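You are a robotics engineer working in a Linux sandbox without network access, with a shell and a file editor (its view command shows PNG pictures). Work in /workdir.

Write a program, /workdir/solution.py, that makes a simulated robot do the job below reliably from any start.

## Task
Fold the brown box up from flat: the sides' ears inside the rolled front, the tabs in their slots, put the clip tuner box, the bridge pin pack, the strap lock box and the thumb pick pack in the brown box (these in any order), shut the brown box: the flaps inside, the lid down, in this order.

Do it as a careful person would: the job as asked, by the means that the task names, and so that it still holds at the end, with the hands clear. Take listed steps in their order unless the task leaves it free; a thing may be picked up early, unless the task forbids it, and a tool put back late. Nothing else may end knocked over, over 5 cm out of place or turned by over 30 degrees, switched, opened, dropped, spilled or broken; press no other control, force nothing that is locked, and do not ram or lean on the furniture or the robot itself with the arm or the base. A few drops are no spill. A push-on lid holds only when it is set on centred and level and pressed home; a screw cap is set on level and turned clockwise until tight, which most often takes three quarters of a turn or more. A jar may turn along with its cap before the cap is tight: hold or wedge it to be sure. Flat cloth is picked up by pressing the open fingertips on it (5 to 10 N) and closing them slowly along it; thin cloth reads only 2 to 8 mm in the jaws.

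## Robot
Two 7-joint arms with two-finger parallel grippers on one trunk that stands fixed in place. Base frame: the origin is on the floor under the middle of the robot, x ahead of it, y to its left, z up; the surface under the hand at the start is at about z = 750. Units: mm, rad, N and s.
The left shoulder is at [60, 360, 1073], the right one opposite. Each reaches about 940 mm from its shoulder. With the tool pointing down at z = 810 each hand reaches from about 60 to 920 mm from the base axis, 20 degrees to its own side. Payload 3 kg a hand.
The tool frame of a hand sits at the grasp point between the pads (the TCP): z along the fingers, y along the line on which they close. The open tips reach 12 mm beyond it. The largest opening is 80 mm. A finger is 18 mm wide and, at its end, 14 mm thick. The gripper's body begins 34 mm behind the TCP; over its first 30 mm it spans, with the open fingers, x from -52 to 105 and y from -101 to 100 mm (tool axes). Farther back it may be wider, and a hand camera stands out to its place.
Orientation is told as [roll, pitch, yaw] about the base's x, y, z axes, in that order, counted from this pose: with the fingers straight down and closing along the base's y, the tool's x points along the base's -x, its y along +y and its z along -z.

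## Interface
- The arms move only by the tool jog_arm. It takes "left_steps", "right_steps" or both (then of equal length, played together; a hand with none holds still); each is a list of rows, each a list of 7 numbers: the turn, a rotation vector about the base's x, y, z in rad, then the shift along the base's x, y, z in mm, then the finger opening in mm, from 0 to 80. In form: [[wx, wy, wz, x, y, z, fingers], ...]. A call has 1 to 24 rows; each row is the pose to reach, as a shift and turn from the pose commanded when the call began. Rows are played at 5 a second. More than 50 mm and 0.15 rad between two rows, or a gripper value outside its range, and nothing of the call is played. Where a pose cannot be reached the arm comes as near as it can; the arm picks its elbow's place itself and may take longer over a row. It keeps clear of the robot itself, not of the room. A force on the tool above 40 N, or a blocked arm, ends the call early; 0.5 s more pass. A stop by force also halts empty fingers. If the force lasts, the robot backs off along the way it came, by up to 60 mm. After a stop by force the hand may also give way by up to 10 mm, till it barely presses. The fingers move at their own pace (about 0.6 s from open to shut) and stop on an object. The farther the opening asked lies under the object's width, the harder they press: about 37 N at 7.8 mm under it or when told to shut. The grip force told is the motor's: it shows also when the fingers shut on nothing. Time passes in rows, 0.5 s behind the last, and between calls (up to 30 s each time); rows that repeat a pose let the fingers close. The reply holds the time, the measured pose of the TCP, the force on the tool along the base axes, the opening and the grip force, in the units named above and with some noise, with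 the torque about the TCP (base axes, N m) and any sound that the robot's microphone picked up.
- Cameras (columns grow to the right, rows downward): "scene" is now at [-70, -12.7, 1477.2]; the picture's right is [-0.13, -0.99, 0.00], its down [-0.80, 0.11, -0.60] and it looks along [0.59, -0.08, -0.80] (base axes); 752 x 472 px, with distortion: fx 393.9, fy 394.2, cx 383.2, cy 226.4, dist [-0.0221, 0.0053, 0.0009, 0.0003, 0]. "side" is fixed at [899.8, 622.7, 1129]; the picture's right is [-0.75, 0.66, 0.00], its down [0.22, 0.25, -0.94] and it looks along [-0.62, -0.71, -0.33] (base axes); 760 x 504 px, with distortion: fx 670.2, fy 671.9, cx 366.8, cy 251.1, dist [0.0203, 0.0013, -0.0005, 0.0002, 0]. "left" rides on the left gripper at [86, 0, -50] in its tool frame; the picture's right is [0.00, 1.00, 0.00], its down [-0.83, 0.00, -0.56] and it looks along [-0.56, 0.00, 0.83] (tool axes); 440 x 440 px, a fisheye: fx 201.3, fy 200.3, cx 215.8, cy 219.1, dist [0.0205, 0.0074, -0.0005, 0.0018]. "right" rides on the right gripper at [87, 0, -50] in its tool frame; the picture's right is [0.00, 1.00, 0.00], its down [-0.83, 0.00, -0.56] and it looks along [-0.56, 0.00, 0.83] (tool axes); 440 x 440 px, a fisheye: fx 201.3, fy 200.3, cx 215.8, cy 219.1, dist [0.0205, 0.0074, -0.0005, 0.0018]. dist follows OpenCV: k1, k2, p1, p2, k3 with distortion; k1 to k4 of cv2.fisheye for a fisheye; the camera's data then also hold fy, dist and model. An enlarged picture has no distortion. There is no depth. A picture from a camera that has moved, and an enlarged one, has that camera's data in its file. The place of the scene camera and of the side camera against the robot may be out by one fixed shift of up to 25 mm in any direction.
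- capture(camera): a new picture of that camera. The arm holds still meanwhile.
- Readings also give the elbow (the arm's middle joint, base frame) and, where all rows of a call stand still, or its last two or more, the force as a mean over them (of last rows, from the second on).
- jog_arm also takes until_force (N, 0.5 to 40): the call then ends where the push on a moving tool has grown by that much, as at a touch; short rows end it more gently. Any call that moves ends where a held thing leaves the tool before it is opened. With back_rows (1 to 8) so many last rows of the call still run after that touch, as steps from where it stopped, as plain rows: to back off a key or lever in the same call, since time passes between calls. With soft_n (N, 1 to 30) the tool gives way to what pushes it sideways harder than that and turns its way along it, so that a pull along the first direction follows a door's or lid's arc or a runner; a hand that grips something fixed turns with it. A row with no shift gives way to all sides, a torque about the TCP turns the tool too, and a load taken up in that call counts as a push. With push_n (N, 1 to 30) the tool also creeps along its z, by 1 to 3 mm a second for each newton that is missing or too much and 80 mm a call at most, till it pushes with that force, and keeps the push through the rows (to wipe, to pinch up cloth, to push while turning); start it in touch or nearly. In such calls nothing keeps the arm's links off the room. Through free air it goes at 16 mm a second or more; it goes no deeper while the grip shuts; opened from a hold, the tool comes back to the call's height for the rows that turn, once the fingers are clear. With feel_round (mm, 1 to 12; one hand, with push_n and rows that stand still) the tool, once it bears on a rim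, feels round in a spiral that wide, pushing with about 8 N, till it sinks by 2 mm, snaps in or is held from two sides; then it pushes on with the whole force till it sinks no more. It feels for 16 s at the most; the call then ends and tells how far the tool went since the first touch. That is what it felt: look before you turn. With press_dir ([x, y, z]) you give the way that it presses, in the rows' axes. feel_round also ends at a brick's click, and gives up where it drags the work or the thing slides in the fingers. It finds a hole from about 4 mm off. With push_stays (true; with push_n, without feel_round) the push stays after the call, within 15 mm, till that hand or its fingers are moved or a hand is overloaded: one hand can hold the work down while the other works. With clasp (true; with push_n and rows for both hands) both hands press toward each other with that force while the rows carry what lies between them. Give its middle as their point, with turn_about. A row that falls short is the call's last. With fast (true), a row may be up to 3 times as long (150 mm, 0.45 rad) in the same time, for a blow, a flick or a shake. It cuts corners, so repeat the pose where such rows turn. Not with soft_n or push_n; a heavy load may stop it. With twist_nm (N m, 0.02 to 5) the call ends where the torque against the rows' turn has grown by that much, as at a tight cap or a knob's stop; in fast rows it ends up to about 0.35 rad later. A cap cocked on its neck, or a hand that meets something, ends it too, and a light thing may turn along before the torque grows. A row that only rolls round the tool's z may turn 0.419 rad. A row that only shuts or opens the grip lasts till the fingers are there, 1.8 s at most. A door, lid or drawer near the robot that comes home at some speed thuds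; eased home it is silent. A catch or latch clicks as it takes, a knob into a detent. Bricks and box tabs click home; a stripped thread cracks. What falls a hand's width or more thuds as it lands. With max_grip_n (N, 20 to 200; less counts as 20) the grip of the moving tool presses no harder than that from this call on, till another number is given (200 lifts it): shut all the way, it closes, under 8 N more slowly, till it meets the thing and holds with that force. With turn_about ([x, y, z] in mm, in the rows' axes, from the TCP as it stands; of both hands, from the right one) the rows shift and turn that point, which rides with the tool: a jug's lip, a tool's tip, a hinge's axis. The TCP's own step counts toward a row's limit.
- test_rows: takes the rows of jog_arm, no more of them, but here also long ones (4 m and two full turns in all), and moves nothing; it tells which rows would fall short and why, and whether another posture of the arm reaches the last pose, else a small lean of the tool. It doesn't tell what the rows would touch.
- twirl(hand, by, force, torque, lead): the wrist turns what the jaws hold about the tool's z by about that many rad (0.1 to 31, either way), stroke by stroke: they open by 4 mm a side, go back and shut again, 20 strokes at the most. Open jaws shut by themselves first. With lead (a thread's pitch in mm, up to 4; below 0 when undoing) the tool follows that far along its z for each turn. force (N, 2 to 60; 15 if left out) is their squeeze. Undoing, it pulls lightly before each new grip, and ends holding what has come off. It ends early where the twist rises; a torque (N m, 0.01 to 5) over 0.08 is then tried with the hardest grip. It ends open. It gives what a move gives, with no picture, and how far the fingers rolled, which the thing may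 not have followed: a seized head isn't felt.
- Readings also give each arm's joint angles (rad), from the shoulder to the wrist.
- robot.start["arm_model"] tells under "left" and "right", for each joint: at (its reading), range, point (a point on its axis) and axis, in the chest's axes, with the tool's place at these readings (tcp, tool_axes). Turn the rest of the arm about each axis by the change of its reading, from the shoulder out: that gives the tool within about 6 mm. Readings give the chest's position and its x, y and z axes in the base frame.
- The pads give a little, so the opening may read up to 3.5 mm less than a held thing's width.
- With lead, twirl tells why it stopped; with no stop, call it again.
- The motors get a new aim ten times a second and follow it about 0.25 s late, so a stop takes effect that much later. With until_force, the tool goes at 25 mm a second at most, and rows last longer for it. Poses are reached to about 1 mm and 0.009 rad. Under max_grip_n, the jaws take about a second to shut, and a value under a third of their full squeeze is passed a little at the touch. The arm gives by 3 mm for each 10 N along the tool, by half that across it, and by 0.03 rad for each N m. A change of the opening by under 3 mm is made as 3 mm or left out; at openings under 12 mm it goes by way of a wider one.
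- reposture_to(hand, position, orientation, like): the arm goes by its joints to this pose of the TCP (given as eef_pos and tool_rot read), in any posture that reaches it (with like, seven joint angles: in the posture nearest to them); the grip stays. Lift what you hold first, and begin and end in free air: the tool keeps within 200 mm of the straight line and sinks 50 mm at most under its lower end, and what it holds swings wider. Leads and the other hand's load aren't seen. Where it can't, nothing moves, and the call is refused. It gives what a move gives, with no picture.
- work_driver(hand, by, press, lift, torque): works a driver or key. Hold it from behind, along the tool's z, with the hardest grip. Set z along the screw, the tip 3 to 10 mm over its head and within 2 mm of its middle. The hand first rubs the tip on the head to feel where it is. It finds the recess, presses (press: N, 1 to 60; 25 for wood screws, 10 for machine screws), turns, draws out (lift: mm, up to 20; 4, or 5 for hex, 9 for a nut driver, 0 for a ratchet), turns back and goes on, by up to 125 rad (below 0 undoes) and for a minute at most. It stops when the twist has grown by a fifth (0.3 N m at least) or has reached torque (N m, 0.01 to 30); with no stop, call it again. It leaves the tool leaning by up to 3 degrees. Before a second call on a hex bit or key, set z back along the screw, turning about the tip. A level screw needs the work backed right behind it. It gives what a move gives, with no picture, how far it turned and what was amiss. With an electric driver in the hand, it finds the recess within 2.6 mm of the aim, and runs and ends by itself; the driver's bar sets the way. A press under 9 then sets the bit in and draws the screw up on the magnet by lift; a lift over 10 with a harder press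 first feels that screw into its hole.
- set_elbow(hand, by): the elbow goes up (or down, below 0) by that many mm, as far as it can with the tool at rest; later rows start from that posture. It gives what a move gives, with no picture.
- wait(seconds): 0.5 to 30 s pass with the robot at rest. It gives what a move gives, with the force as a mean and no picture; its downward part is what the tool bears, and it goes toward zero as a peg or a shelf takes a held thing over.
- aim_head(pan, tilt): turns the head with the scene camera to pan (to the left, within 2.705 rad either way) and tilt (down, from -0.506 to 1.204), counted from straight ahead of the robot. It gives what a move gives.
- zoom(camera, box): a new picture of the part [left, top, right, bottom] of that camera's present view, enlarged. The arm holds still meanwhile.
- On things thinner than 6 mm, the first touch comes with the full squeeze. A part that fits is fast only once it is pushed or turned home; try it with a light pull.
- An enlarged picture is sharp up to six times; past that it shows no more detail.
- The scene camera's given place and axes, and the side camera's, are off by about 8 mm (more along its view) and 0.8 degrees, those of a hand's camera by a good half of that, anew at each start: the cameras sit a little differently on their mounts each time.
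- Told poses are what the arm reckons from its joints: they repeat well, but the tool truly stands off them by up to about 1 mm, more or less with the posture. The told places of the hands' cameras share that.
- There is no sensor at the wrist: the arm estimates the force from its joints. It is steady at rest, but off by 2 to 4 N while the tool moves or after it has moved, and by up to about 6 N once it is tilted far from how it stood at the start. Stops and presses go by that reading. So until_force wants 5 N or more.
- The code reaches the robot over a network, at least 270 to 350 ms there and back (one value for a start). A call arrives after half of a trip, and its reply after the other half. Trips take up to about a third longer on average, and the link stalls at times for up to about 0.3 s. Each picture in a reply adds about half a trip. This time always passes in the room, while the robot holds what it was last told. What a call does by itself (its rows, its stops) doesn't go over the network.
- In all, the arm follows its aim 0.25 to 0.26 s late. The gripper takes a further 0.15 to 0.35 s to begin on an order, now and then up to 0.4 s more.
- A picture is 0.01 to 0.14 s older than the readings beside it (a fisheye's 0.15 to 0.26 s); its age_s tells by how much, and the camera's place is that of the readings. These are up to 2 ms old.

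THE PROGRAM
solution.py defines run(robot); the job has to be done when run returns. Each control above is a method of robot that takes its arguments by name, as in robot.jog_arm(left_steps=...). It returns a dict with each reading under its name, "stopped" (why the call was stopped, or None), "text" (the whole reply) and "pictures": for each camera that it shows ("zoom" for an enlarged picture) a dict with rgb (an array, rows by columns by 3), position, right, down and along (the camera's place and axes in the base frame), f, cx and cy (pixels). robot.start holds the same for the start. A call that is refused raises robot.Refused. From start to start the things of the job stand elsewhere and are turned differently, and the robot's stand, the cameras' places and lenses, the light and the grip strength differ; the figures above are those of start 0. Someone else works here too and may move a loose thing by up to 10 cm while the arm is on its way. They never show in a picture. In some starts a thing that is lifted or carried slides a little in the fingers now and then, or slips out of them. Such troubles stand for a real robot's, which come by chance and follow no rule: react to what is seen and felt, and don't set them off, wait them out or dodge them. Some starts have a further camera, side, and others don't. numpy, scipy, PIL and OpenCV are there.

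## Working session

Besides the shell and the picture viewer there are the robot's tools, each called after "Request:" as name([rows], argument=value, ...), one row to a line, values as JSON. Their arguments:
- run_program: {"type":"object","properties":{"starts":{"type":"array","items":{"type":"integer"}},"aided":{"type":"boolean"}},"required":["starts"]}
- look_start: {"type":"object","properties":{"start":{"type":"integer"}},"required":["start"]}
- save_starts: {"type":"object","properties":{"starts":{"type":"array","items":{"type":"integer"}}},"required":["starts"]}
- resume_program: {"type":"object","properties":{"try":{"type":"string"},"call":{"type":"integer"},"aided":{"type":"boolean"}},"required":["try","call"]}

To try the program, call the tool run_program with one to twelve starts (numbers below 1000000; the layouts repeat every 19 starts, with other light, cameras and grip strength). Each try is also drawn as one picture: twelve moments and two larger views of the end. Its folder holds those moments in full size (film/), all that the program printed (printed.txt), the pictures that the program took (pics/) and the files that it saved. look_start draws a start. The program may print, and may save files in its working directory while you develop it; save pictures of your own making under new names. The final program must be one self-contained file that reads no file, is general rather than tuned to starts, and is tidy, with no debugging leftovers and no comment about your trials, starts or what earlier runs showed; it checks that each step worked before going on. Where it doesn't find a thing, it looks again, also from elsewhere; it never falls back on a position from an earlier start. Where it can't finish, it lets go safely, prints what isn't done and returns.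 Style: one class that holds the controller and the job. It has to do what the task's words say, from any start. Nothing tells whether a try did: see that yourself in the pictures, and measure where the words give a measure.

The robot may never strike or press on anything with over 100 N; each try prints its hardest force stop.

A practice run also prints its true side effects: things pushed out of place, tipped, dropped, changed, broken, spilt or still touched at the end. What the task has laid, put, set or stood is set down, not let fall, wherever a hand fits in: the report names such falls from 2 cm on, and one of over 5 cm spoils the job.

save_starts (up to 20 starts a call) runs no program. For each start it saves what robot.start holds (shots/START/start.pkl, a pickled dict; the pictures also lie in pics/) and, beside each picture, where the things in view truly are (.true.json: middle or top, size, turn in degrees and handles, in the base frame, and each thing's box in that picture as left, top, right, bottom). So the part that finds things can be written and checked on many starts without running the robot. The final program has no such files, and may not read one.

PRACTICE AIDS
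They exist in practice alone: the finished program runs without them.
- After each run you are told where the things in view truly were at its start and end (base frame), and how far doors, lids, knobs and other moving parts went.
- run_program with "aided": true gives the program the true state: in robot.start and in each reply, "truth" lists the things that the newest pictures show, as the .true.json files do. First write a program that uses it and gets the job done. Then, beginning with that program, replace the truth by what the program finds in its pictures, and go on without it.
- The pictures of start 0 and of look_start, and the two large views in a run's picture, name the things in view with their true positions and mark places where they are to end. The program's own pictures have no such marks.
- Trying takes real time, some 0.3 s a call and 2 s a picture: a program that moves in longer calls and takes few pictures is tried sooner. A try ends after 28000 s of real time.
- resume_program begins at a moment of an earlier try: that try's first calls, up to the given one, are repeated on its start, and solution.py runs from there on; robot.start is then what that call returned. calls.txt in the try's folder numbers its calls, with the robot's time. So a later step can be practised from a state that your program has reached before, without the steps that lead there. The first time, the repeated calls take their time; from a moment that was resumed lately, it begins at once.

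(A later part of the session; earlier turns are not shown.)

```bash
cd /workdir/fin && cat job.py
```

```text
# ---------------------------------------------------------------- the robot and its job

class BoxPacker:
    """Moves both arms, keeps track of the box and the goods, and does the job step by step."""

    def __init__(self, robot):
        self.robot, self.reading = robot, robot.start
        self.rise = dict.fromkeys(HANDS, 0)  # how much higher each hand truly stands than it is told
        self.aims = {hand: (*self.measured(hand), self.width(hand)) for hand in HANDS}
        self.errors = {hand: np.zeros(6) for hand in HANDS}
        self.box = self.edge = self.work = self.overlying = None
        self.card, self.goods, self.views, self.bumps = {}, {}, [], []
        self.posture, self.clicks = dict(POSTURE), 0

    # ------------------------------------------------------------ moving

    def measured(self, hand):
        turn = Rotation.from_euler('xyz', self.reading[hand + '_tool_rot']).as_matrix()
        return self.reading[hand + '_eef_pos'] + self.rise[hand] * UP, turn @ DOWN

    def width(self, hand):
        return self.reading[hand + '_width']

    def height(self, hand):
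        """Of the fingertips' lowest edge over the bench."""
        place, axes = self.measured(hand)
        return place[2] - BENCH_Z + 12 * axes[2, 2] - 7 * abs(axes[2, 0])

    def touching(self, hand, level):
        """Corrects the height of a hand whose fingertips press on something at a known level; gives the change."""
        change = np.clip(self.rise[hand] + level - self.height(hand), -.5, 3) - self.rise[hand]
        self.rise[hand] += change
        self.aims[hand] = shifted(self.aims[hand], z=change)
        return change

    def sync(self, hands):
        for hand in hands:
            self.aims[hand] = *self.measured(hand), self.aims[hand][2]

    def play(self, rows, slack=12, **options):
        """Plays a list of poses of the base frame for each hand, up to a touch if one is asked for.

        A hand may fall short of its last pose by slack.
        """
        count = max(map(len, rows.values()))
        while count:
            steps = {}
            for hand, poses in rows.items():
                poses = rows[hand] = poses + poses[-1:] * (count - len(poses))
                place, axes, _ = self.aims[hand]
                steps[hand + '_steps'] = [vec(*rotvec(a @ axes.T), *(p - place), w).tolist() for p, a, w in poses[:24]]
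            self.reading = self.robot.jog_arm(**steps, **options)
            self.clicks += (self.reading.get('heard') or '').count('click')
            stop, short = self.reading['stopped'] or '', 'out of reach' in self.reading['text']
            played = min(count, int(stop.split('row ')[1].split()[0]) if 'row ' in stop else 24)
            self.aims.update({hand: poses[played - 1] for hand, poses in rows.items()})
            if stop or short:
                miss, hand = max((np.linalg.norm(self.aims[hand][0] - self.measured(hand)[0]), hand) for hand in rows)
                self.sync(rows)
                if 'until_force' in options and not short and 'left the tool' not in stop:
                    return
                if stop and 'left the tool' not in stop or short and miss > slack:
                    raise RuntimeError(stop or f'out of reach of the {hand} hand')
                played -= bool(stop)
            rows = {hand: poses[played:] or poses[-1:] for hand, poses in rows.items()}
            count -= played

    def rows(self, hand, poses, step, turn):
        """Even rows from a hand's aim through poses of the base frame."""
        rows = [self.aims[hand]]
        for place, axes, opening in poses:
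            start, first, _ = rows[-1]
            twist = rotvec(axes @ first.T)
            count = int(np.ceil(max(np.linalg.norm(place - start) / step, np.linalg.norm(twist) / turn, 1e-9)))
            rows += [(start + (place - start) * k, rot(twist * k) @ first, opening)
                     for k in np.arange(1, count + 1) / count]
        return rows[1:]

    def move(self, paths, step=40, frame=None, **options):
        """Moves the hands through poses of the box frame, by at most step mm a row."""
        self.play({hand: self.rows(hand, [in_base(frame or self.box, pose) for pose in poses], step, .14)
                   for hand, poses in paths.items()}, **options)

    def travel(self, paths, frame=None):
        """Moves the hands quickly through free air, turning each wrist the way that it can go."""
        rows = {hand: [] for hand in paths}
        for hand, poses in paths.items():
            start, (yaw, lean) = self.aims[hand][0], yaw_and_lean(hand, self.aims[hand][1])
            for pose in poses:
                place, axes, opening = in_base(frame or self.box, pose)
                last_yaw, last_lean = yaw_and_lean(hand, axes)
                turn = np.radians(abs(last_yaw - yaw)) + np.linalg.norm(last_lean - lean)
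                count = int(np.ceil(max(np.linalg.norm(place - start) / 80, turn / .38, 1e-9)))
                rows[hand] += [(start + (place - start) * k,
                                rot(lean + (last_lean - lean) * k) @ tool(yaw + (last_yaw - yaw) * k), opening)
                               for k in np.arange(1, count + 1) / count]
                if len(poses) > 1:
                    rows[hand].append(rows[hand][-1])
                start, yaw, lean = place, last_yaw, last_lean
        self.play(rows, fast=True)
        self.sync(paths)
        self.ease_elbows()

    def ease_elbows(self):
        """Lifts the right elbow if it has sunk behind the trunk, and swings the left one out if that arm is cramped."""
        x, _, z = self.reading['right_elbow']
        if x < -120 and z < 1080:
            self.reading = self.robot.set_elbow(hand=RIGHT, by=1190 - z)
        joints = self.reading['left_joint angles']
        if abs(joints[1]) < .35 and joints[3] > 2.75:
            self.reading = self.robot.set_elbow(hand=LEFT, by=-55)

    def aim(self, hand):
        return in_frame(self.box, self.aims[hand])

    def abreast(self):
        """The far and the near hand when both work side by side, so that the arms do not cross."""
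        return HANDS if self.edge['yaw'] > -25 else HANDS[::-1]

    def enter(self, poses):
        """Takes both hands from home to poses over the box, the left one last."""
        self.travel({hand: [waypoint(hand, self.box, poses[hand])] + [poses[hand]] * (hand == RIGHT) for hand in HANDS})
        self.travel({LEFT: [poses[LEFT]]})

    def go_home(self):
        """Takes both hands up and to their ends of the box, the left one first, and resets the elbows."""
        frame = {**self.box, 'yaw': self.edge['yaw']}
        poses = {hand: in_frame(frame, self.aims[hand]) for hand in HANDS}
        above = {hand: shifted(pose, z=max(0, 100 - pose[0][2])) for hand, pose in poses.items()}
        above[LEFT] = roomy(LEFT, frame, above[LEFT])
        away = [hand for hand in HANDS if np.linalg.norm(poses[hand][0] - home(hand, frame)[0]) > 25]
        with suppress(RuntimeError):
            if away:
                ways = {hand: [waypoint(hand, frame, above[hand])] for hand in away}
                self.travel({hand: [above[hand]] + ways[hand] * (hand == LEFT) for hand in away}, frame)
                self.travel({hand: ways[hand] * (hand == RIGHT) + [home(hand, frame)] for hand in away}, frame)
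        for hand in HANDS:
            place, axes, _ = in_base(frame, home(hand, frame))
            drift = np.abs(vec(*self.reading[hand + '_joint angles']) - self.posture[hand])
            if self.height(hand) < 20:
                raise RuntimeError(f'the {hand} hand does not come free')
            if drift[1] > .15 or drift[2] > .7 or np.linalg.norm(self.aims[hand][0] - place) > 30:
                self.reading = self.robot.reposture_to(
                    hand=hand, position=place.tolist(), like=self.posture[hand],
                    orientation=Rotation.from_matrix(axes @ DOWN).as_euler('xyz').tolist())
                self.sync([hand])

    def swing_elbow(self, out):
        self.posture[RIGHT] = ELBOW_OUT if out else POSTURE[RIGHT]
        self.go_home()

    def let_go(self):
        """Sets down what is held, opens the fingers and draws both hands back along them."""
        with suppress(self.robot.Refused):
            self.ease_elbows()
        self.sync(HANDS)
        for hand in [hand for hand in HANDS if 1.5 < self.width(hand) < 14 or self.reading[hand + '_grasp_force'] > 5
                     and self.width(hand) > 1.5]:
            with suppress(RuntimeError):
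                if self.width(hand) > 20:
                    self.move({hand: [shifted(self.aim(hand), z=min(0, 6 - self.height(hand)))]}, 5, until_force=6)
            with suppress(RuntimeError):
                self.move({hand: [opened(self.aim(hand), min(80, max(24, self.width(hand) + 12)))] * 3})
        for hand in HANDS[::-1]:
            with suppress(RuntimeError):
                free = shifted(self.aim(hand), -20 * (self.height(hand) < -2))
                self.move({hand: [free, shifted(free, *(-45 * free[1][:, 2]))]}, 15)
        if 'lid' in self.box:
            with suppress(RuntimeError):
                self.move({LEFT: [shifted(self.aim(LEFT), z=max(0, 250 - self.height(LEFT)))]})

    # ------------------------------------------------------------ looking

    def view(self, hand):
        picture = self.robot.capture(camera=hand)['pictures'][hand]
        return corrected(make_view(hand, picture, self.card.get(hand)), self.errors[hand])

    def survey(self):
        """Finds the blank, the bench's edge and the goods, and calibrates the hand cameras."""
        for head in (None, (0, .9), (.45, .85), (-.45, .85)):
            if head:
                self.robot.aim_head(pan=head[0], tilt=head[1])
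            scene = make_view('scene', self.robot.capture(camera='scene')['pictures']['scene'])
            box = search_box([scene], {'x': 500, 'y': -50, 'yaw': 0}, 350, 66)
            frame = frame_at(box, 0, 70, -np.clip(box['yaw'], -30, 30))
            self.travel({hand: [roomy(hand, frame, (vec(20, y, 290), tool(), 80))]
                         for hand, y in ((LEFT, 210), (RIGHT, -210))}, frame)
            views = [self.view(hand) for hand in HANDS]
            self.box, _, agreement = fit_box(views, search_box(views, box, 120, 30), ['x', 'y', 'yaw'], HANDS)
            rise, self.edge = find_edge(views, self.box)
            if agreement < .6 or rise < 30:
                continue
            self.go_home()
            views += [self.view(hand) for hand in HANDS]
            self.box, errors, agreement = fit_box(views, self.box, ['x', 'y', 'yaw'], HANDS, (20, 12, 8, 5, 3, 3))
            if agreement > .75:
                break
        else:
            raise RuntimeError('the flat box was not found')
        self.errors, self.card = errors, {view['camera']: view['colour'] for view in views}
        self.views = [corrected(view, errors[view['camera']]) for view in views]
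        self.edge = find_edge(self.views[:2], self.box)[1]
        self.overlying = lying_on(self.views[::2], self.box)
        self.work = work_place(frame_at(self.box, 0, min([0, *room_behind(self.box, self.overlying)])), self.edge)
        for name in GOODS:
            self.spot(name, self.views)

    def look(self, expected):
        """Measures the box's place and the angles of the panels that a step should have folded, from higher up if need be."""
        if self.clicks:
            self.box.update(ROLLED)
            expected = {name: angle for name, angle in expected.items() if name not in ROLLED}
        self.views = [self.view(hand) for hand in HANDS]
        box, agreement = refit_box(self.views, self.box, expected)
        if agreement < .6:
            self.travel({hand: [shifted(self.aim(hand), z=120)] for hand in HANDS})
            self.views += [self.view(hand) for hand in HANDS]
            self.go_home()
            box, agreement = refit_box(self.views, self.box, expected)
        if agreement < .5:
            raise RuntimeError('the box was not found')
        self.goods.update({name: frame_at(box, *place_in(self.box, self.goods[name])) for name in GOODS if self.packed(name)})
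        self.box = box

    def spot(self, name, views, around=None, reach=300):
        """Notes where one of the goods lies, if a view shows it round a frame or below its camera.

        A weaker match will do right at that frame, and a distant look leaves a place alone that it confirms.
        """
        found = [find_good(view, name, (around['x'], around['y']) if around else view['position'], reach) for view in views]
        score, good = max(found, key=lambda pair: pair[0])
        seen = score > (.45 if around and distance(around, good) < 15 else .6)
        if seen and (around or name not in self.goods or distance(self.goods[name], good) > 12):
            self.goods[name] = good
        return seen

    def find(self, name):
        """Looks for one of the goods from one place after another."""
        self.go_home()
        if self.spot(name, [self.view(hand) for hand in HANDS]):
            return
        for hand, y in ((RIGHT, -40), (LEFT, 240), (RIGHT, -330), (LEFT, 520)):
            self.travel({hand: [roomy(hand, self.box, (vec(70, y, 230), tool(), 80))]})
            found = self.spot(name, [self.view(hand)])
            self.go_home()
            if found:
                return
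        raise RuntimeError(f'the {name} was not found')

    # ------------------------------------------------------------ doing and checking

    def achieve(self, what, done, step, expected=None, attempts=3):
        """Repeats a step until the cameras show that it is done."""
        for _ in range(attempts):
            if done():
                return
            try:
                step()
                self.go_home()
                self.look(expected or {})
            except (RuntimeError, self.robot.Refused) as trouble:
                print(f'Trouble while trying to {what}: {trouble}')
                self.let_go()
                self.go_home()
                self.look(expected or {})
        if not done():
            raise RuntimeError(f'could not {what}')

    def crease(self, step, expected, share=.6, must_finish=False):
        """Repeats a step until its panels stay folded by a share of the expected angles."""
        def cleared_step():
            nonlocal must_finish
            if not self.clicks:
                self.clear_way()
            step()
            must_finish = False

        def folded():
            return not must_finish and all(self.box.get(name, 0) > share * angle for name, angle in expected.items())

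        self.achieve('fold the ' + ' and '.join(expected), folded, cleared_step, expected)

    def run(self):
        jobs = [('folding the box up', self.fold_up), ('packing the goods', self.pack), ('shutting the box', self.shut)]
        try:
            while jobs:
                jobs[0][1]()
                jobs.pop(0)
< truncated lines 291-594 >
...), facing(BACK, 20), 0), self.box['front']
        if self.box.get('top', 0) < 25:
            self.grip(LEFT, side, 44, {RIGHT: [shifted(outer(first, -14), z=30)]})
            self.move({RIGHT: [outer(first, bite) for bite in (-14, -3, 1)] + [outer(angle) for angle in arc(first + 5, 92, 9)]
                       + [upper(angle) for angle in [*arc(110, 200)] + [200] * 6]}, 28)
            self.move({RIGHT: [upper(angle, 0) for angle in (170, 140, 115)] + [outer(85, 0), outer(70, 0), outer(60, -10),
                                                                                 shifted(outer(60, -10), y=-25, z=20)]})
            self.travel({RIGHT: [astride(-195, 95, 20)]})
        else:
            self.grip(LEFT, side, 44, {RIGHT: [astride(-195, 95, 20)]})
        self.move({RIGHT: [astride(*pose) for pose in ((-195, 50, 25), (-150, 55, 25), (-115, 48, 25), (-102, 41, 25),
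                                                       (-94, 35, 23), (-93.5, 31, 14), (-93.5, 28, 7))]}, 22)
        free = opened(side, 30)
        self.move({LEFT: [free, free, shifted(free, z=45), shifted(free, y=90, z=80)]})
        self.latch()

    def latch(self):
        """Squeezes the rolled front flat, then presses on it in a loose hold until the tabs click, and once more."""
        def fingers(z, opening):
            return vec(0, -71.5, z + 12), tool(), opening

        def press(depth, opening):
            with suppress(RuntimeError):
                self.move({RIGHT: [fingers(12, 15)] * 2 + [fingers(z, opening) for z in (12, 12, depth, depth, depth, 7)]}, 3)

        self.move({RIGHT: [fingers(29, 44), fingers(29, 27), fingers(29, 27), fingers(12, 27)]}, 8)
        for _ in range(5):
            self.move({RIGHT: [fingers(12, 0)] * 3})
            if self.width(RIGHT) < 10.5:
                break
            self.move({RIGHT: [fingers(12, min(80, self.width(RIGHT) + 6))] * 2})
        for depth, opening in ((2, 9.3), (1, 9.3), (0, 8.6), (0, 9.9), (0, 8)):
            if self.clicks < 2:
                press(depth, opening)
        press(0, 15)
        self.release(RIGHT, 80)
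        self.box.update(frame_at(self.box, 0, 16.8))

    def fold_flap(self):
        """Pitches the box until the left hand can take the flat flap, then overfolds the flap."""
        def pitched(pose, angle):
            return shifted(hinged(pose, -93, angle, 0), z=.6 * angle)

        ready, shares = pitched(flap_grip(80, 42), 30), np.arange(1, 9) / 8
        self.square_up(np.clip(440 - self.work['x'], 0, 40))
        self.travel({LEFT: [(vec(0, 330, 330), tool(0, 30, BACK), 80), ready]})
        self.move({RIGHT: [pitched(FRONT_GRIP, angle) for angle in arc(7, 30, 7)]}, 15)
        self.move({LEFT: [pitched(flap_grip(80), 30)]}, 25)
        self.move({LEFT: [pitched(flap_grip(), 30)] * 2})
        self.move({RIGHT: [pitched(FRONT_GRIP, 30 - 30 * k) for k in shares],
                   LEFT: [pitched(on_flap(flap_grip(), 70 * k, 8 * k), 30 - 30 * k) for k in shares]}, 48)
        free = opened(FRONT_GRIP, 30)
        self.move({RIGHT: [free, free, shifted(free, z=70), shifted(free, y=-80, z=100)]})
        self.move({LEFT: [on_flap(flap_grip(), angle, 8) for angle in [*arc(70, 120, 7)] + [120] * 10 + [*arc(120, 62, 7)]]
                   + [on_flap(flap_grip(20, back), 62, 8) for back in (0, 0, 60)]})

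    # ------------------------------------------------------------ the goods

    def packed(self, name):
        if name not in self.goods:
            return False
        x, y, _ = to_frame(self.box, good_corners(name, self.goods[name])).T
        return abs(x).max() < 63 and -78 < y.min() and y.max() < 85

    def hand_for(self, good):
        return RIGHT if place_in(self.box, good)[1] < 80 else LEFT

    def obstacles(self, name):
        """Points of the raised panels and of the goods other than one."""
        borders = box_borders(self.box)[0]
        return np.vstack([borders[borders[:, 2] > BENCH_Z + 8],
                          *[good_outline(other, good) for other, good in self.goods.items() if other != name]])

    def awkwardness(self, name, grip):
        """0 for a grip that suits the packing, 1 for one that only serves to shift the thing, more without finger room."""
        return (2 * meets(self.obstacles(name), grip, 24, grip['across'] + 50)
                + bool(grip['lean'] or grip['across'] != GOODS[name][2]))

    def grip_for(self, name, lean=0):
        """The best grip on one of the goods, leaning at least as asked."""
        good = self.goods[name]
        hand = self.hand_for(good)
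        lean = max(lean, needed_lean(hand, good), key=abs)
        yaw = outward_yaw(hand, good) if lean else 45 if hand == RIGHT else -45
        return min(grips_on(name, good, yaw, lean), key=partial(self.awkwardness, name))

    def pick(self, name, grip):
        """Looks at one of the goods from close by and takes it up; gives the hand and the grip as it was taken."""
        hand = self.hand_for(self.goods.pop(name))
        aside = in_base(self.box, roomy(RIGHT, self.box, shifted(home(RIGHT, self.box), y=-90)))
        self.travel({RIGHT: [in_frame(grip, aside)], hand: [over_good(grip, 61, 80)]}, grip)
        if not self.spot(name, [self.view(hand)], grip, 130):
            raise RuntimeError(f'the {name} does not lie where it was seen')
        seen = grips_on(name, self.goods[name], grip['yaw'], grip['lean'])[0]
        if distance(grip, seen) > 25 or seen['across'] != grip['across']:
            raise RuntimeError(f'the {name} has moved')
        self.move({hand: [over_good(seen, z, seen['across'] + 14) for z in (61, 61, 50, 26, 26)]}, frame=seen)
        if not self.lower(hand, seen, 0, seen['across'] + 14, 4):
            raise RuntimeError('a finger came down on something')
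        del self.goods[name]
        self.move({hand: [over_good(seen, 0, 0)] * 3}, frame=seen)
        if abs(self.width(hand) - seen['across'] + 1) > 5:
            raise RuntimeError(f'the {name} is not between the fingers')
        self.move({hand: [over_good(seen, CARRY_Z[hand], 0)]}, frame=seen)
        return hand, seen

    def lower(self, hand, grip, z, opening, slack):
        """Goes down over a grip frame until a touch; tells whether the hand came within slack of height z."""
        for _ in range(2):
            self.move({hand: [over_good(grip, z, opening)]}, 5, grip, until_force=8)
            above = self.measured(hand)[0][2] - BENCH_Z - over_good(grip, z, 0)[0][2]
            if above < min(slack, 9):
                break
        return above < slack

    def carry(self, name, grip, target, floor=0):
        """Sets one of the goods down at a frame, or back where it was if something is in the way."""
        hand, origin = self.pick(name, grip)
        for grip, z in (({**origin, **target}, floor), (origin, 0)):
            self.travel({hand: [over_good(grip, CARRY_Z[hand], 0)]}, grip)
            down = self.width(hand) > 20 and self.lower(hand, grip, z - 3, 0, 25 if z else 12)
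            if self.width(hand) < 20:
                raise RuntimeError(f'the {name} slipped out')
            if down:
                break
            self.move({hand: [over_good(grip, CARRY_Z[hand], 0)]}, frame=grip)
        else:
            raise RuntimeError(f'the {name} cannot be set down')
        self.release(hand, grip['across'] + 6)
        self.goods[name] = frame_at(grip, 0, 0, 90 * (grip['across'] > grip['along']))
        return hand

    def put_in(self, name):
        """Sets one of the goods into its place in the box, by way of a better spot if it lies awkwardly."""
        if name not in self.goods:
            self.find(name)
        grip = self.grip_for(name)
        if self.awkwardness(name, grip) % 2:
            self.set_aside(name, np.vstack([box_borders({**self.box, **frame})[0] for frame in with_room(self.box)]), 54)
            return
        hand = self.carry(name, grip, frame_at(self.box, *GOODS[name][3]), 2 * HALF)
        self.travel({hand: [(vec(60, 0, 150), tool(), 80)]})
        view = self.view(hand)
        for inside in [other for other in GOODS if self.packed(other)]:
            del self.goods[inside]
            self.spot(inside, [view], self.box, 80)

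    def blocking(self):
        """The goods that lie where the blank or the fingers have to go, those with finger room first."""
        for name in GOODS:
            self.spot(name, self.views)
        way = self.way()
        return sorted((name for name, good in self.goods.items() if meets(way, good, *vec(*GOODS[name][0][:2]) + 10)),
                      key=lambda name: self.awkwardness(name, self.grip_for(name)))

    def clear_way(self):
        self.achieve('clear the way', lambda: not self.blocking(), lambda: self.set_aside(self.blocking()[0], self.way(), 16),
                     attempts=8)

    def set_aside(self, name, way, margin):
        """Carries one of the goods to a bare patch off a way, near by and within easy reach if it can."""
        good, obstacles = self.goods[name], self.obstacles(name)
        hand = self.hand_for(good)
        grips = {lean: self.grip_for(name, lean) for lean in range(-24, 29, 4)}
        spots = [frame_at(self.edge, x, y) for x in range(40, 400, 10) for y in range(-600, 750, 10)]
        spots = [spot for spot in spots if self.hand_for(spot) == hand and 240 < reach_to(hand, spot) < 835]
        for spot in sorted(spots, key=lambda spot: distance(good, spot) + 15 * max(
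                0, 330 - reach_to(hand, spot), reach_to(hand, spot) - 745) + 200 * (place_in(self.edge, spot)[0] > 275)):
            grip = grips[needed_lean(hand, spot)]
            along, across = grip['along'], grip['across']
            for spot['yaw'] in [outward_yaw(hand, spot)] if grip['lean'] else spot['yaw'] + vec(0, 90 if hand == RIGHT else -90):
                if meets(obstacles, spot, along + margin, across + 54) or meets(way, spot, along + 22, across + 22):
                    continue
                patch = grid(spot, arc(-along / 2 - 9, along / 2 + 9, 4), arc(-across / 2 - 28, across / 2 + 28, 4))
                needed = (np.abs(to_frame(spot, patch)[..., 1]) < across / 2 + 11) | (to_frame(self.edge, patch)[..., 0] > 290)
                hidden = np.all(np.abs(to_frame(grip, patch)[..., :2]) < (along / 2 + 12, across / 2 + 12), -1)
                if np.all(hidden | ~needed) or self.free(patch[needed & ~hidden], 'cloth') > .96:
                    self.carry(name, grip, spot)
                    return
        raise RuntimeError('there is no free room on the bench')

    def free(self, points, *also):
        """The share of points of the bench at which the better view shows nothing but wood, board or the like."""
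        return max(sum(sample(view[ground], project(view, points)) for ground in ('wood', 'card', *also)).clip(0, 1).mean()
                   for view in self.views)

    # ------------------------------------------------------------ the lid

    def lid_angle(self):
        return self.box.get('back', 0) + self.box.get('lid', 0)

    def raise_lid(self):
        """Pushes the back ears in, then swings the lid up by its flap, kept taut so that the back wall rises with it."""
        def held(lid, opening=0, back=0):
            return on_flap(flap_grip(opening, back + 4), 72 - .34 * lid, lid, min(3, lid / 15))

        self.grip(RIGHT, shifted(SIDE_GRIP, y=55), 30, {LEFT: [tips(0, 118, BACK, 10, 30, 70)]})
        self.move({LEFT: [tips(0, y, BACK, 10, 30, z) for y, z in ((118, 25), (91, 25), (91, 25), (108, 70))]}, 15)
        self.travel({LEFT: [held(0, 30, 50)]})
        self.move({LEFT: [held(0, 30)], RIGHT: [shifted(SIDE_GRIP, y=55, z=-2)]}, 20)
        self.move({LEFT: [held(0)] * 2})
        self.move({LEFT: [held(lid) for lid in [*arc(6, 92, 9)] + [92] * 8 + [*arc(83, 38, 9)]]
                   + [held(38, 24, back) for back in (0, 0, 60)]})
        self.release(RIGHT, 30)

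    def close_lid(self):
        """Swings the lid over with the left hand and presses it down while the right tucks the flap in."""
        top = self.swing_creased_lid() if self.lid_angle() > 66 else self.swing_lid()
        self.move({LEFT: [top(148, 30), top(162, 25)]}, 10)
        for z in (60, 63):
            with suppress(RuntimeError):
                self.move({RIGHT: [fingertip(FRONT, y, z + up, 20) for y, up in ((-120, 3), (-90, 1), (-79, 0))]}, 12)
                break
        self.move({LEFT: [top(166, 24), top(171, 24)]}, 5)
        self.move({RIGHT: [fingertip(FRONT, -100, 64, 20), fingertip(FRONT, -140, 110, 20)]}, 25)
        self.push_lid_home(top)

    def swing_lid(self):
        """Swings the lid past upright by its far end and catches it by its back; gives the left hand's poses on it."""
        def behind(angle, bite=2):
            return against(on_lid(angle, 0), BACK, angle, FLAP_Y - LID_Y, 25, 0, np.interp(angle, (60, 110), (18, 35)), bite)

        first, free = min(self.lid_angle() - 4, 110), opened(SIDE_GRIP, 30)
        self.grip(RIGHT, SIDE_GRIP, 30, {LEFT: [shifted(behind(first, -25), z=70)]})
        self.move({LEFT: [behind(first, -25)] + [behind(angle) for angle in arc(first, 120, 9)]})
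        self.travel({LEFT: [opened(on_top(118, 30, 125), 0)]})
        self.move({LEFT: [on_top(118, 30, 125)] * 2})
        self.move({LEFT: [on_top(120, 33, 100), on_top(124, 33, 78), on_top(130, 33)]}, 20)
        self.move({RIGHT: [free, free, shifted(free, y=-22, z=38), shifted(free, y=-60, z=48),
                           fingertip(FRONT, -170, 72, 17)]}, 35)
        self.move({LEFT: [on_top(139, 32)]}, 10)
        return on_top

    def swing_creased_lid(self):
        """Pushes the back wall upright by itself, so that the wings of a lid that has been shut before clear the ears."""
        top = partial(on_top, astride=False)
        self.square_up(np.clip(440 - self.work['x'], 0, 40))
        self.release(RIGHT, 30)
        self.travel({LEFT: [fingertip(BACK, 290, 56, 43)], RIGHT: [fingertip(FRONT, -120, 80, 30)]})
        self.move({LEFT: [fingertip(BACK, 150, 50, 43)], RIGHT: [fingertip(FRONT, y, 30, 30) for y in (-110, -93)]}, 25)
        self.move({LEFT: [fingertip(BACK, y, z, 43) for y, z in ((110, 50), (95, 54), (86, 61), (70, 73))] + [top(144, 32)]}, 8)
        self.move({RIGHT: [fingertip(FRONT, -130, 35, 30), fingertip(FRONT, -170, 72, 17)]}, 35)
        return top

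    def push_lid_home(self, top):
        self.move({LEFT: [top(175, 14), top(180, 6), top(181.5, 4), top(181.5, 4)]}, 4)
        self.move({LEFT: [shifted(top(180, 4), z=z) for z in (5, 80)]}, 25)

    def press_lid(self):
        self.travel({LEFT: [shifted(on_top(170, 14), z=70)]})
        self.push_lid_home(on_top)

    def lid_is_down(self):
        """Looks across the box, where a lid that gapes stands out against the bench."""
        self.travel({LEFT: [(vec(-110, 40, 170), tool(), 80)]})
        self.look(SHUT)
        self.go_home()
        return self.lid_angle() > 175


def run(robot):
    BoxPacker(robot).run()
```

```bash
cd /workdir/fin && sed -n 286,600p job.py
```

```text
        jobs = [('folding the box up', self.fold_up), ('packing the goods', self.pack), ('shutting the box', self.shut)]
        try:
            while jobs:
                jobs[0][1]()
                jobs.pop(0)
        except (RuntimeError, self.robot.Refused) as trouble:
            print(f'Not done: {", ".join(name for name, _ in jobs)} ({trouble}).')
            if self.box:
                with suppress(RuntimeError, self.robot.Refused):
                    self.let_go()
                    self.go_home()

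    def fold_up(self):
        """Creases each panel far enough to stay, rolls the front over the ears and latches it."""
        self.survey()
        self.achieve("bring the blank to the bench's edge", self.overhangs, self.push_to_edge, attempts=6)
        self.crease(self.hook_near_side, {'near side': 44})
        self.achieve('push the blank back', lambda: place_in(self.box, self.work)[0] < 10, self.push_back)
        self.work = frame_at(self.work, 0, place_in(self.work, self.box)[1])
        self.crease(partial(self.tilt, 1, SIDE_X, 30, 80, 14, 50, 60), {'far side': 16}, .45)
        self.crease(partial(self.fold, 1, 'side', 55, 0, 95), {'far side': 50})
        self.crease(self.fold_wings, {'near wing': 91, 'far wing': 91}, .92)
        self.swing_elbow(out=self.abreast() != HANDS)
        self.crease(partial(self.fold_pair, 'side', 15, 40, 158), {'near side': 82, 'far side': 82}, .8)
        self.swing_elbow(out=False)
        self.crease(partial(self.fold_ears, -1), {'near front ear': 84, 'far front ear': 84}, .4, True)
        self.crease(self.tilt_over_front, {'front': 18}, .45)
        self.achieve('roll the front in', lambda: self.clicks, self.roll_front, SPRUNG, 4)
        self.crease(partial(self.fold_ears, 1), {'near back ear': 85, 'far back ear': 85}, .4, True)
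        self.crease(self.fold_flap, {'flap': 62})

    def pack(self):
        for _ in range(8):
            for name in GOODS:
                if name not in self.goods:
                    self.find(name)
            loose = [name for name in GOODS if not self.packed(name)]
            if not loose:
                return
            name = min(loose, key=lambda name: self.awkwardness(name, self.grip_for(name)))
            self.achieve(f'pack the {name}', partial(self.packed, name), partial(self.put_in, name), attempts=5)
        raise RuntimeError('the goods do not stay in the box')

    def shut(self):
        self.swing_elbow(out=True)
        self.achieve('raise the lid', lambda: self.lid_angle() > 12, self.raise_lid, {'back': 30})
        self.achieve('swing the lid over', lambda: self.lid_angle() > 150, self.close_lid, SHUT)
        self.achieve('press the lid down', self.lid_is_down, self.press_lid)

    # ------------------------------------------------------------ placing the blank

    def overhangs(self):
        (x, _, yaw), (least, most) = place_in(self.edge, self.box), hooking_range(self.edge)
        return least < x < most and abs(yaw) < 2.5 and not self.shift(9)

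    def shift(self, slack=0):
        """How far the blank is to be pushed lengthwise now.

        It is drawn out from under things first; else it goes toward its place, but not by a trifle, off the bench
        or deeper into it.
        """
        shift = place_in(slide_plan(self.box, self.edge)[0][-1], self.work)[1]
        before, after = (place_in(self.edge, frame_at(self.box, 0, y))[0] for y in (0, shift))
        trifle = -np.interp(self.work['x'], (380, 440), (12, 33)) - slack < shift < 33 + slack
        shift *= not trifle and 60 < after < before + abs(shift) / 7
        room = min(room_behind(self.box, self.overlying), default=1e3)
        return min(shift, room - 25) if -120 < room < 0 else shift * (shift < room)

    def contacts(self):
        """The contacts for the slide to the edge that have free room, lie within easy reach and far apart."""
        def cost(hand, contact):
            reaches = [reach_to(hand, frame, *contact) for frame in frames]
            spots = [frame_at(frame, *beside_blank(hand, contact, 8, 0)[0][:2]) for frame in frames]
            patches = [grid(spot, np.arange(-20, 21, 2), np.arange(-16, 17, 2))
                       for spot in spots if place_in(self.edge, spot)[0] > 30]
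            bare, flat = (min([self.free(patch, *also) for patch in patches], default=1) for also in ([], ['cloth']))
            return (np.interp(min(reaches), (0, 295, 340), (5000, 135, 0)) + max(0, max(reaches) - 740)
                    + np.interp(abs(contact[1]), (0, 70, 340), (160, 27, 0)) + 1000 * max(0, .97 - bare)
                    + 5000 * max(0, .97 - flat) + 2000 * sum(meets([bump], spots[0], 30, 30) for bump in self.bumps))

        frames, choices = slide_plan(self.box, self.edge)
        return min(choices, key=lambda choice: sum(cost(*item) for item in choice.items()))

    def way(self):
        """Points of the bench that the blank or the fingers have yet to pass over."""
        frames, fingers = [self.box], []
        if self.box.get('near side', 0) < 25:
            shift = self.shift()
            frames = [frame_at(self.box, 0, y) for y in arc(0, shift, 30)]
            frames += slide_plan(frames[-1], self.edge)[0]
            if shift:
                fingers = [fingertips(self.box, behind_blank(shift, 8, 0))]
            else:
                fingers = [fingertips(frame, beside_blank(*item, 8, 0)) for item in self.contacts().items() for frame in frames]
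        back = 0 if 'far side' in self.box else place_in(frames[-1], self.work)[0]
        return np.vstack([swept(frames + with_room(frames[-1]) + with_room(frame_at(frames[-1], back, 0))), *fingers])

    def skim(self, fingers):
        """Lowers fingertips beside the blank and feels for the bench; gives the heights to ask for that just clear it."""
        def poses(*heights):
            return {hand: [finger(z) for z in heights] for hand, finger in fingers.items()}

        try:
            self.travel({hand: [roomy(hand, self.box, finger(60)), finger(50)] for hand, finger in fingers.items()})
            for _ in range(2):
                self.move(poses(6), 5, until_force=8)
                if not self.reading['stopped']:
                    break
            else:
                raise RuntimeError(self.reading['stopped'])
            self.move(poses(3, 0, -4, -4))
            for hand in fingers:
                if self.height(hand) > 3:
                    raise RuntimeError(f'the {hand} hand came down on something')
                if to_frame(self.edge, self.aims[hand][0])[0] > 12:
                    self.touching(hand, 0)
        except RuntimeError as trouble:
            self.bumps += [to_base(self.box, finger(0)[0]) for hand, finger in fingers.items() if hand in str(trouble)]
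            raise
        self.move(poses(4, 1.5, 1.5))
        return {hand: 2.3 - self.height(hand) for hand in fingers}

    def push_to_edge(self):
        self.clear_way()
        if self.shift():
            self.push_along(self.shift())
        else:
            self.push_sideways()

    def push_sideways(self):
        """Slides and turns the blank with two fingertips far apart on its outline."""
        def finger(hand, gap, z):
            return beside_blank(hand, contacts[hand], gap, z)

        frames, contacts = slide_plan(self.box, self.edge)[0], self.contacts()
        z = self.skim({hand: partial(finger, hand, 8) for hand in HANDS})
        self.move({hand: [finger(hand, 8, z[hand])] for hand in HANDS})
        paths = {hand: [in_base(frame, finger(hand, 0, z[hand])) for frame in frames] for hand in HANDS}
        count = 1 + int(max(np.linalg.norm(path[1][0] - path[2][0]) for path in paths.values()) / 10)
        self.play({hand: self.rows(hand, path[:1], 6, 1) + [
            (a[0] + (b[0] - a[0]) * k, b[1], 0) for a, b in zip(path, path[1:]) for k in np.arange(1, count + 1) / count]
            for hand, path in paths.items()})
        self.box.update(frames[-1])
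        self.move({hand: [finger(hand, 6, z[hand] + 3), finger(hand, 6, 40)] for hand in HANDS}, 30)

    def push_along(self, shift):
        """Slides the blank lengthwise with two fingertips on its end."""
        hand, fingers = RIGHT if shift > 0 else LEFT, partial(behind_blank, shift)
        z = self.skim({hand: partial(fingers, 8)})[hand]
        self.move({hand: [fingers(8, z), fingers(-abs(shift), z), fingers(6 - abs(shift), z + 3)]}, 10)
        self.box.update(frame_at(self.box, 0, shift))

    def push_back(self):
        """Pushes the blank away from the edge by its raised near side."""
        self.clear_way()
        side = partial(against, (-SIDE_X, 70, HALF), NEAR, self.box['near side'], SIDE_D, 5, 80, 14)
        shift, hand = place_in(self.box, self.work)[0], max(HANDS, key=lambda hand: reach_to(hand, self.box, -120, 70))
        self.travel({hand: [waypoint(hand, self.box, side(-12)), shifted(side(-12), z=50)]})
        self.move({hand: [side(-12)]}, 25)
        self.move({hand: [side(0), shifted(side(0), shift), shifted(side(0), shift - 26)]}, 12)
        self.box.update(frame_at(self.box, shift, 0))

    # ------------------------------------------------------------ folding

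    def pin_down(self, hand, pin, others):
        """Pins board to the bench with about 20 N while the other hand moves; pin gives the pose for a height."""
        self.move({hand: [pin(z) for z in (15, 7, 4, -1, -4.4, -4.4)], **others}, 25)
        if self.touching(hand, 3.3) > .8:
            self.move({hand: [pin(-4.4)]})

    def hook_near_side(self):
        """Folds the overhanging near side up from below while the left hand pins the floor."""
        def hook(angle, bite=3.5):
            return against((-SIDE_X, y, HALF), NEAR, angle, SIDE_D, 25, 0, bite=bite, floor=-50)

        y = np.clip(-40 - self.box['y'], -40, 60)
        pin = partial(tips, 10, min(y + 30, 50), FAR, 16, 80)
        self.enter({LEFT: pin(45), RIGHT: shifted(hook(0, -11), z=60)})
        self.pin_down(LEFT, pin, {RIGHT: [shifted(hook(0, -11), z=z) for z in (30, 12, 8)] + [hook(0, -5)]})
        self.move({RIGHT: [hook(0, -2), hook(0, 1)] + [hook(angle) for angle in (4, *arc(13, 88), 88)]}, 28)
        self.move({RIGHT: [hook(angle, 0) for angle in (75, 60, 45)] + [hook(38, -14)]})

    def tilt(self, g, hinge_x, pin_y, opening, lean, top, y):
        """Starts a crease: pins a far (g = 1) or near panel and tilts the blank up by its other side."""
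        def hook(angle, bite=2, give=10):
            c, s = cos_sin(angle)
            hinge = g * (hinge_x - (SIDE_X + hinge_x) * c), y, HALF + (SIDE_X + hinge_x) * s
            return against(hinge, out, side + angle + give, SIDE_D, 25 + .35 * angle, 0, 40, bite, 5, g < 0)

        out, side = (NEAR, self.box['near side']) if g > 0 else (FAR, self.box['far side'])
        pin = partial(tips, g * (hinge_x + 13), pin_y, 180 - out, lean, opening)
        other, hand = self.abreast() if hinge_x == SIDE_X else HANDS
        while y > -30 and reach_to(hand, self.box, -g * 216, y) > 780:
            y, top = y - 5, top + .4
        self.enter({other: pin(70), hand: shifted(hook(0, -28, 0), z=60)})
        self.pin_down(other, pin, {hand: [shifted(hook(0, -26, 0), z=10), hook(0, -10, 0)]})
        self.move({hand: [hook(0, 0, 6), hook(0, 3, 22), hook(3, 3, 18)]
                   + [hook(angle) for angle in (*arc(8, top, 8), top)]}, 30, slack=35)
        self.move({hand: [hook(angle, 0, 3) for angle in arc(top - 10, 15, 10)] + [hook(10, -15, 0), hook(0, -26, 0)]}, 45)
        self.move({other: [pin(17)]}, 6)

    def fold(self, g, kind, y, opening, top, from_home=True):
        """Folds the far (g = 1) or near side or wing to an angle while the other hand pins the blank."""
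        def hook(angle, bite=3.5):
            lean = np.interp(angle, (16, 30, 70, 125), (7, 8, 14, 20) if g > 0 else (13, 18, 18, 21))
            return against((g * hinge_x, y + stagger, HALF), out, angle, depth, lean, opening,
                           np.interp(angle, (100, 150), (12, 7)), bite, 1.5)

        hand, other = self.abreast()[::g]
        out, name = (FAR, 'far ' + kind) if g > 0 else (NEAR, 'near ' + kind)
        hinge_x, depth, spread, clear = (SIDE_X, SIDE_D, 80, 70) if kind == 'side' else (WING_X, WING_D, 60, 62)
        stagger, hold = (23 if hand == LEFT else -23, 6) if top > 120 else (0, 1)
        pin_x = -12 * g if g > 0 or self.box['far ' + kind] > 65 else 22 if kind == 'side' else 26
        pin = partial(tips, pin_x, y - stagger, 180 - out, 17 + g, spread)
        first, rest, gap = self.box[name], .52 * top - 4, 7.5 if g > 0 else 11
        hover = {hand: shifted(hook(first, -gap), z=clear - 7), other: pin(clear)}
        if from_home:
            self.enter(hover)
        else:
            self.travel({key: [pose] for key, pose in hover.items()})
        self.pin_down(other, pin, {hand: [shifted(hook(first, -gap), z=10), hook(first, 1.5 - gap)]})
        self.move({hand: [hook(first, -3), hook(first, 1)] + [hook(angle) for angle in arc(first + 6, top)]
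                   + [hook(top)] * hold}, 28)
        self.move({hand: [hook(angle, 0) for angle in arc(top - 14, rest, 17)] + [hook(rest - 4, -12)]})
        free = hook(rest - 4, -14)
        self.move({hand: [shifted(free, z=max(10, clear + 14 - free[0][2]))], other: [pin(clear)]})
        if kind == 'side' and top > 120:
            self.box.update({ear: -28 for ear, panel in PANELS.items() if panel[0] == name})

    def fold_pair(self, kind, y, opening, top):
        """Overfolds both sides or both wings, so that they spring back to upright."""
        todo = [g for g, name in ((-1, 'near '), (1, 'far ')) if self.box[name + kind] < top / 2]
        for g in todo:
            self.fold(g, kind, y, opening, top, g == todo[0])

    def fold_wings(self):
        """Starts the creases of the wings that are low, further if they have been started before, and overfolds them."""
        for g, name, pin_y, top, y in ((1, 'far wing', 240, 60, 72), (-1, 'near wing', 225, 58, 62)):
            angle = self.box.get(name, 0)
            if angle < 25:
                self.crease(partial(self.tilt, g, WING_X, pin_y, 60, 5, top + 5 * (angle > 5), y), {name: 18}, .45, True)
        self.fold_pair('wing', 240, 20, 169)

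    def fold_ears(self, f):
        """Overfolds the front (f = -1) or back ears inward while the other hand holds the box."""
        def finger(g, angle, up=0, gap=0):
            c, s = cos_sin(angle)
            x, y = (vec(g * SIDE_X, f * EAR_Y) + 42 * vec(-g * s, f * c)
                    + (HALF + gap + 15.3 * abs(c) + 8.5 * abs(s)) * vec(g * c, f * s))
            return tips(x, y, out, lean, 0, z + up)

        hand, out, lean, z, top = (RIGHT, FRONT, 14, 18, 160) if f < 0 else (LEFT, BACK, 22, 23, 178)
        pin = partial(tips, 0, 120, FAR, 0, 80)
        if f < 0:
            self.travel({RIGHT: [finger(1, -45, 70, 8)], LEFT: [pin(120), pin(62)]})
            self.pin_down(LEFT, pin, {RIGHT: [finger(1, -45, 20, 8), finger(1, -45, 0, 8)]})
        else:
            self.square_up(0)
            self.travel({LEFT: [finger(1, -45, 45, 8)]})
        for g in (1, -1):
            self.move({hand: [finger(g, -45, 45, 8)] * (g < 0) + [finger(g, -45, 0, 8)]
                       + [finger(g, angle) for angle in [*arc(-45, top, 20)] + [top] * 5 + [*arc(top - 25, 90, 25)]]
                       + [finger(g, 80, 10, 3), finger(g, 80, 45, 3)]}, 32)
        if f > 0:
            self.release(RIGHT, 30)

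    def grip(self, hand, pose, opening, others):
        """Takes hold of a wall from above, while the other hand travels."""
        self.travel({hand: [opened(shifted(pose, z=50), opening)], **others})
        self.move({hand: [opened(pose, opening)]}, 25)
        self.move({hand: [pose] * 2})
        if not 1.2 < self.width(hand) < 14:
            raise RuntimeError('the wall is not between the fingers')

    def square_up(self, deeper):
        """Takes the box by its rolled front and slides it to its place, or that much deeper into the bench."""
        self.grip(RIGHT, FRONT_GRIP, 34, {})
        self.box.update(frame_at(self.work, deeper, 0))
        self.move({RIGHT: [FRONT_GRIP]}, 15)

    def release(self, hand, opening):
        free = opened(self.aim(hand), opening)
        self.move({hand: [free, free, shifted(free, z=50)]})

    def tilt_over_front(self):
        """Starts the front's crease: pins the front and tilts the blank up by a wing."""
        def lifted(angle):
            return hinged(hinged(wing, BACK_Y, min(1, angle / 20)), FRONT_Y, angle)

        wing, pin = (vec(WING_X, 270, 27), facing(BACK, 24), 0), partial(tips, 0, -122, FRONT, 20, 40)
        self.grip(LEFT, wing, 30, {RIGHT: [pin(60)]})
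        self.pin_down(RIGHT, pin, {})
        self.move({LEFT: [lifted(angle) for angle in [3, *arc(8, 49, 6)] + [49] * 12 + [*arc(43, 17, 6)]]}, 48)
        self.move({RIGHT: [pin(z) for z in (3, 30, 70)], LEFT: [lifted(angle) for angle in (17, 17, 12, 7, 2, 0)]})
        self.release(LEFT, 30)

    def roll_front(self):
        """Folds the front up over the ears, rolls it inward and presses its tabs into their slots."""
        def outer(angle, bite=4):
            return against((0, FRONT_Y, HALF), FRONT, angle, 105.3, np.interp(angle, (50, 90), (25, 20)), 0, bite=bite)

        def upper(angle, bite=3):
            return against((0, -88.5, 51.3), FRONT, angle, 52, np.interp(angle, (110, 170), (20, 10)), 0,
                           np.interp(angle, (140, 190), (13, 8)), bite)

        def astride(y, z, lean):
            return at((0, y, z), tool(0, lean, FRONT), (0, -22, 12), 44)

        side, first = (vec(69.5, 45, 37), facing(BACK, 20), 0), self.box['front']
        if self.box.get('top', 0) < 25:
            self.grip(LEFT, side, 44, {RIGHT: [shifted(outer(first, -14), z=30)]})
            self.move({RIGHT: [outer(first, bite) for bite in (-14, -3, 1)] + [outer(angle) for angle in arc(first + 5, 92, 9)]
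                       + [upper(angle) for angle in [*arc(110, 200)] + [200] * 6]}, 28)
            self.move({RIGHT: [upper(angle, 0) for angle in (170, 140, 115)] + [outer(85, 0), outer(70, 0), outer(60, -10),
                                                                                 shifted(outer(60, -10), y=-25, z=20)]})
```

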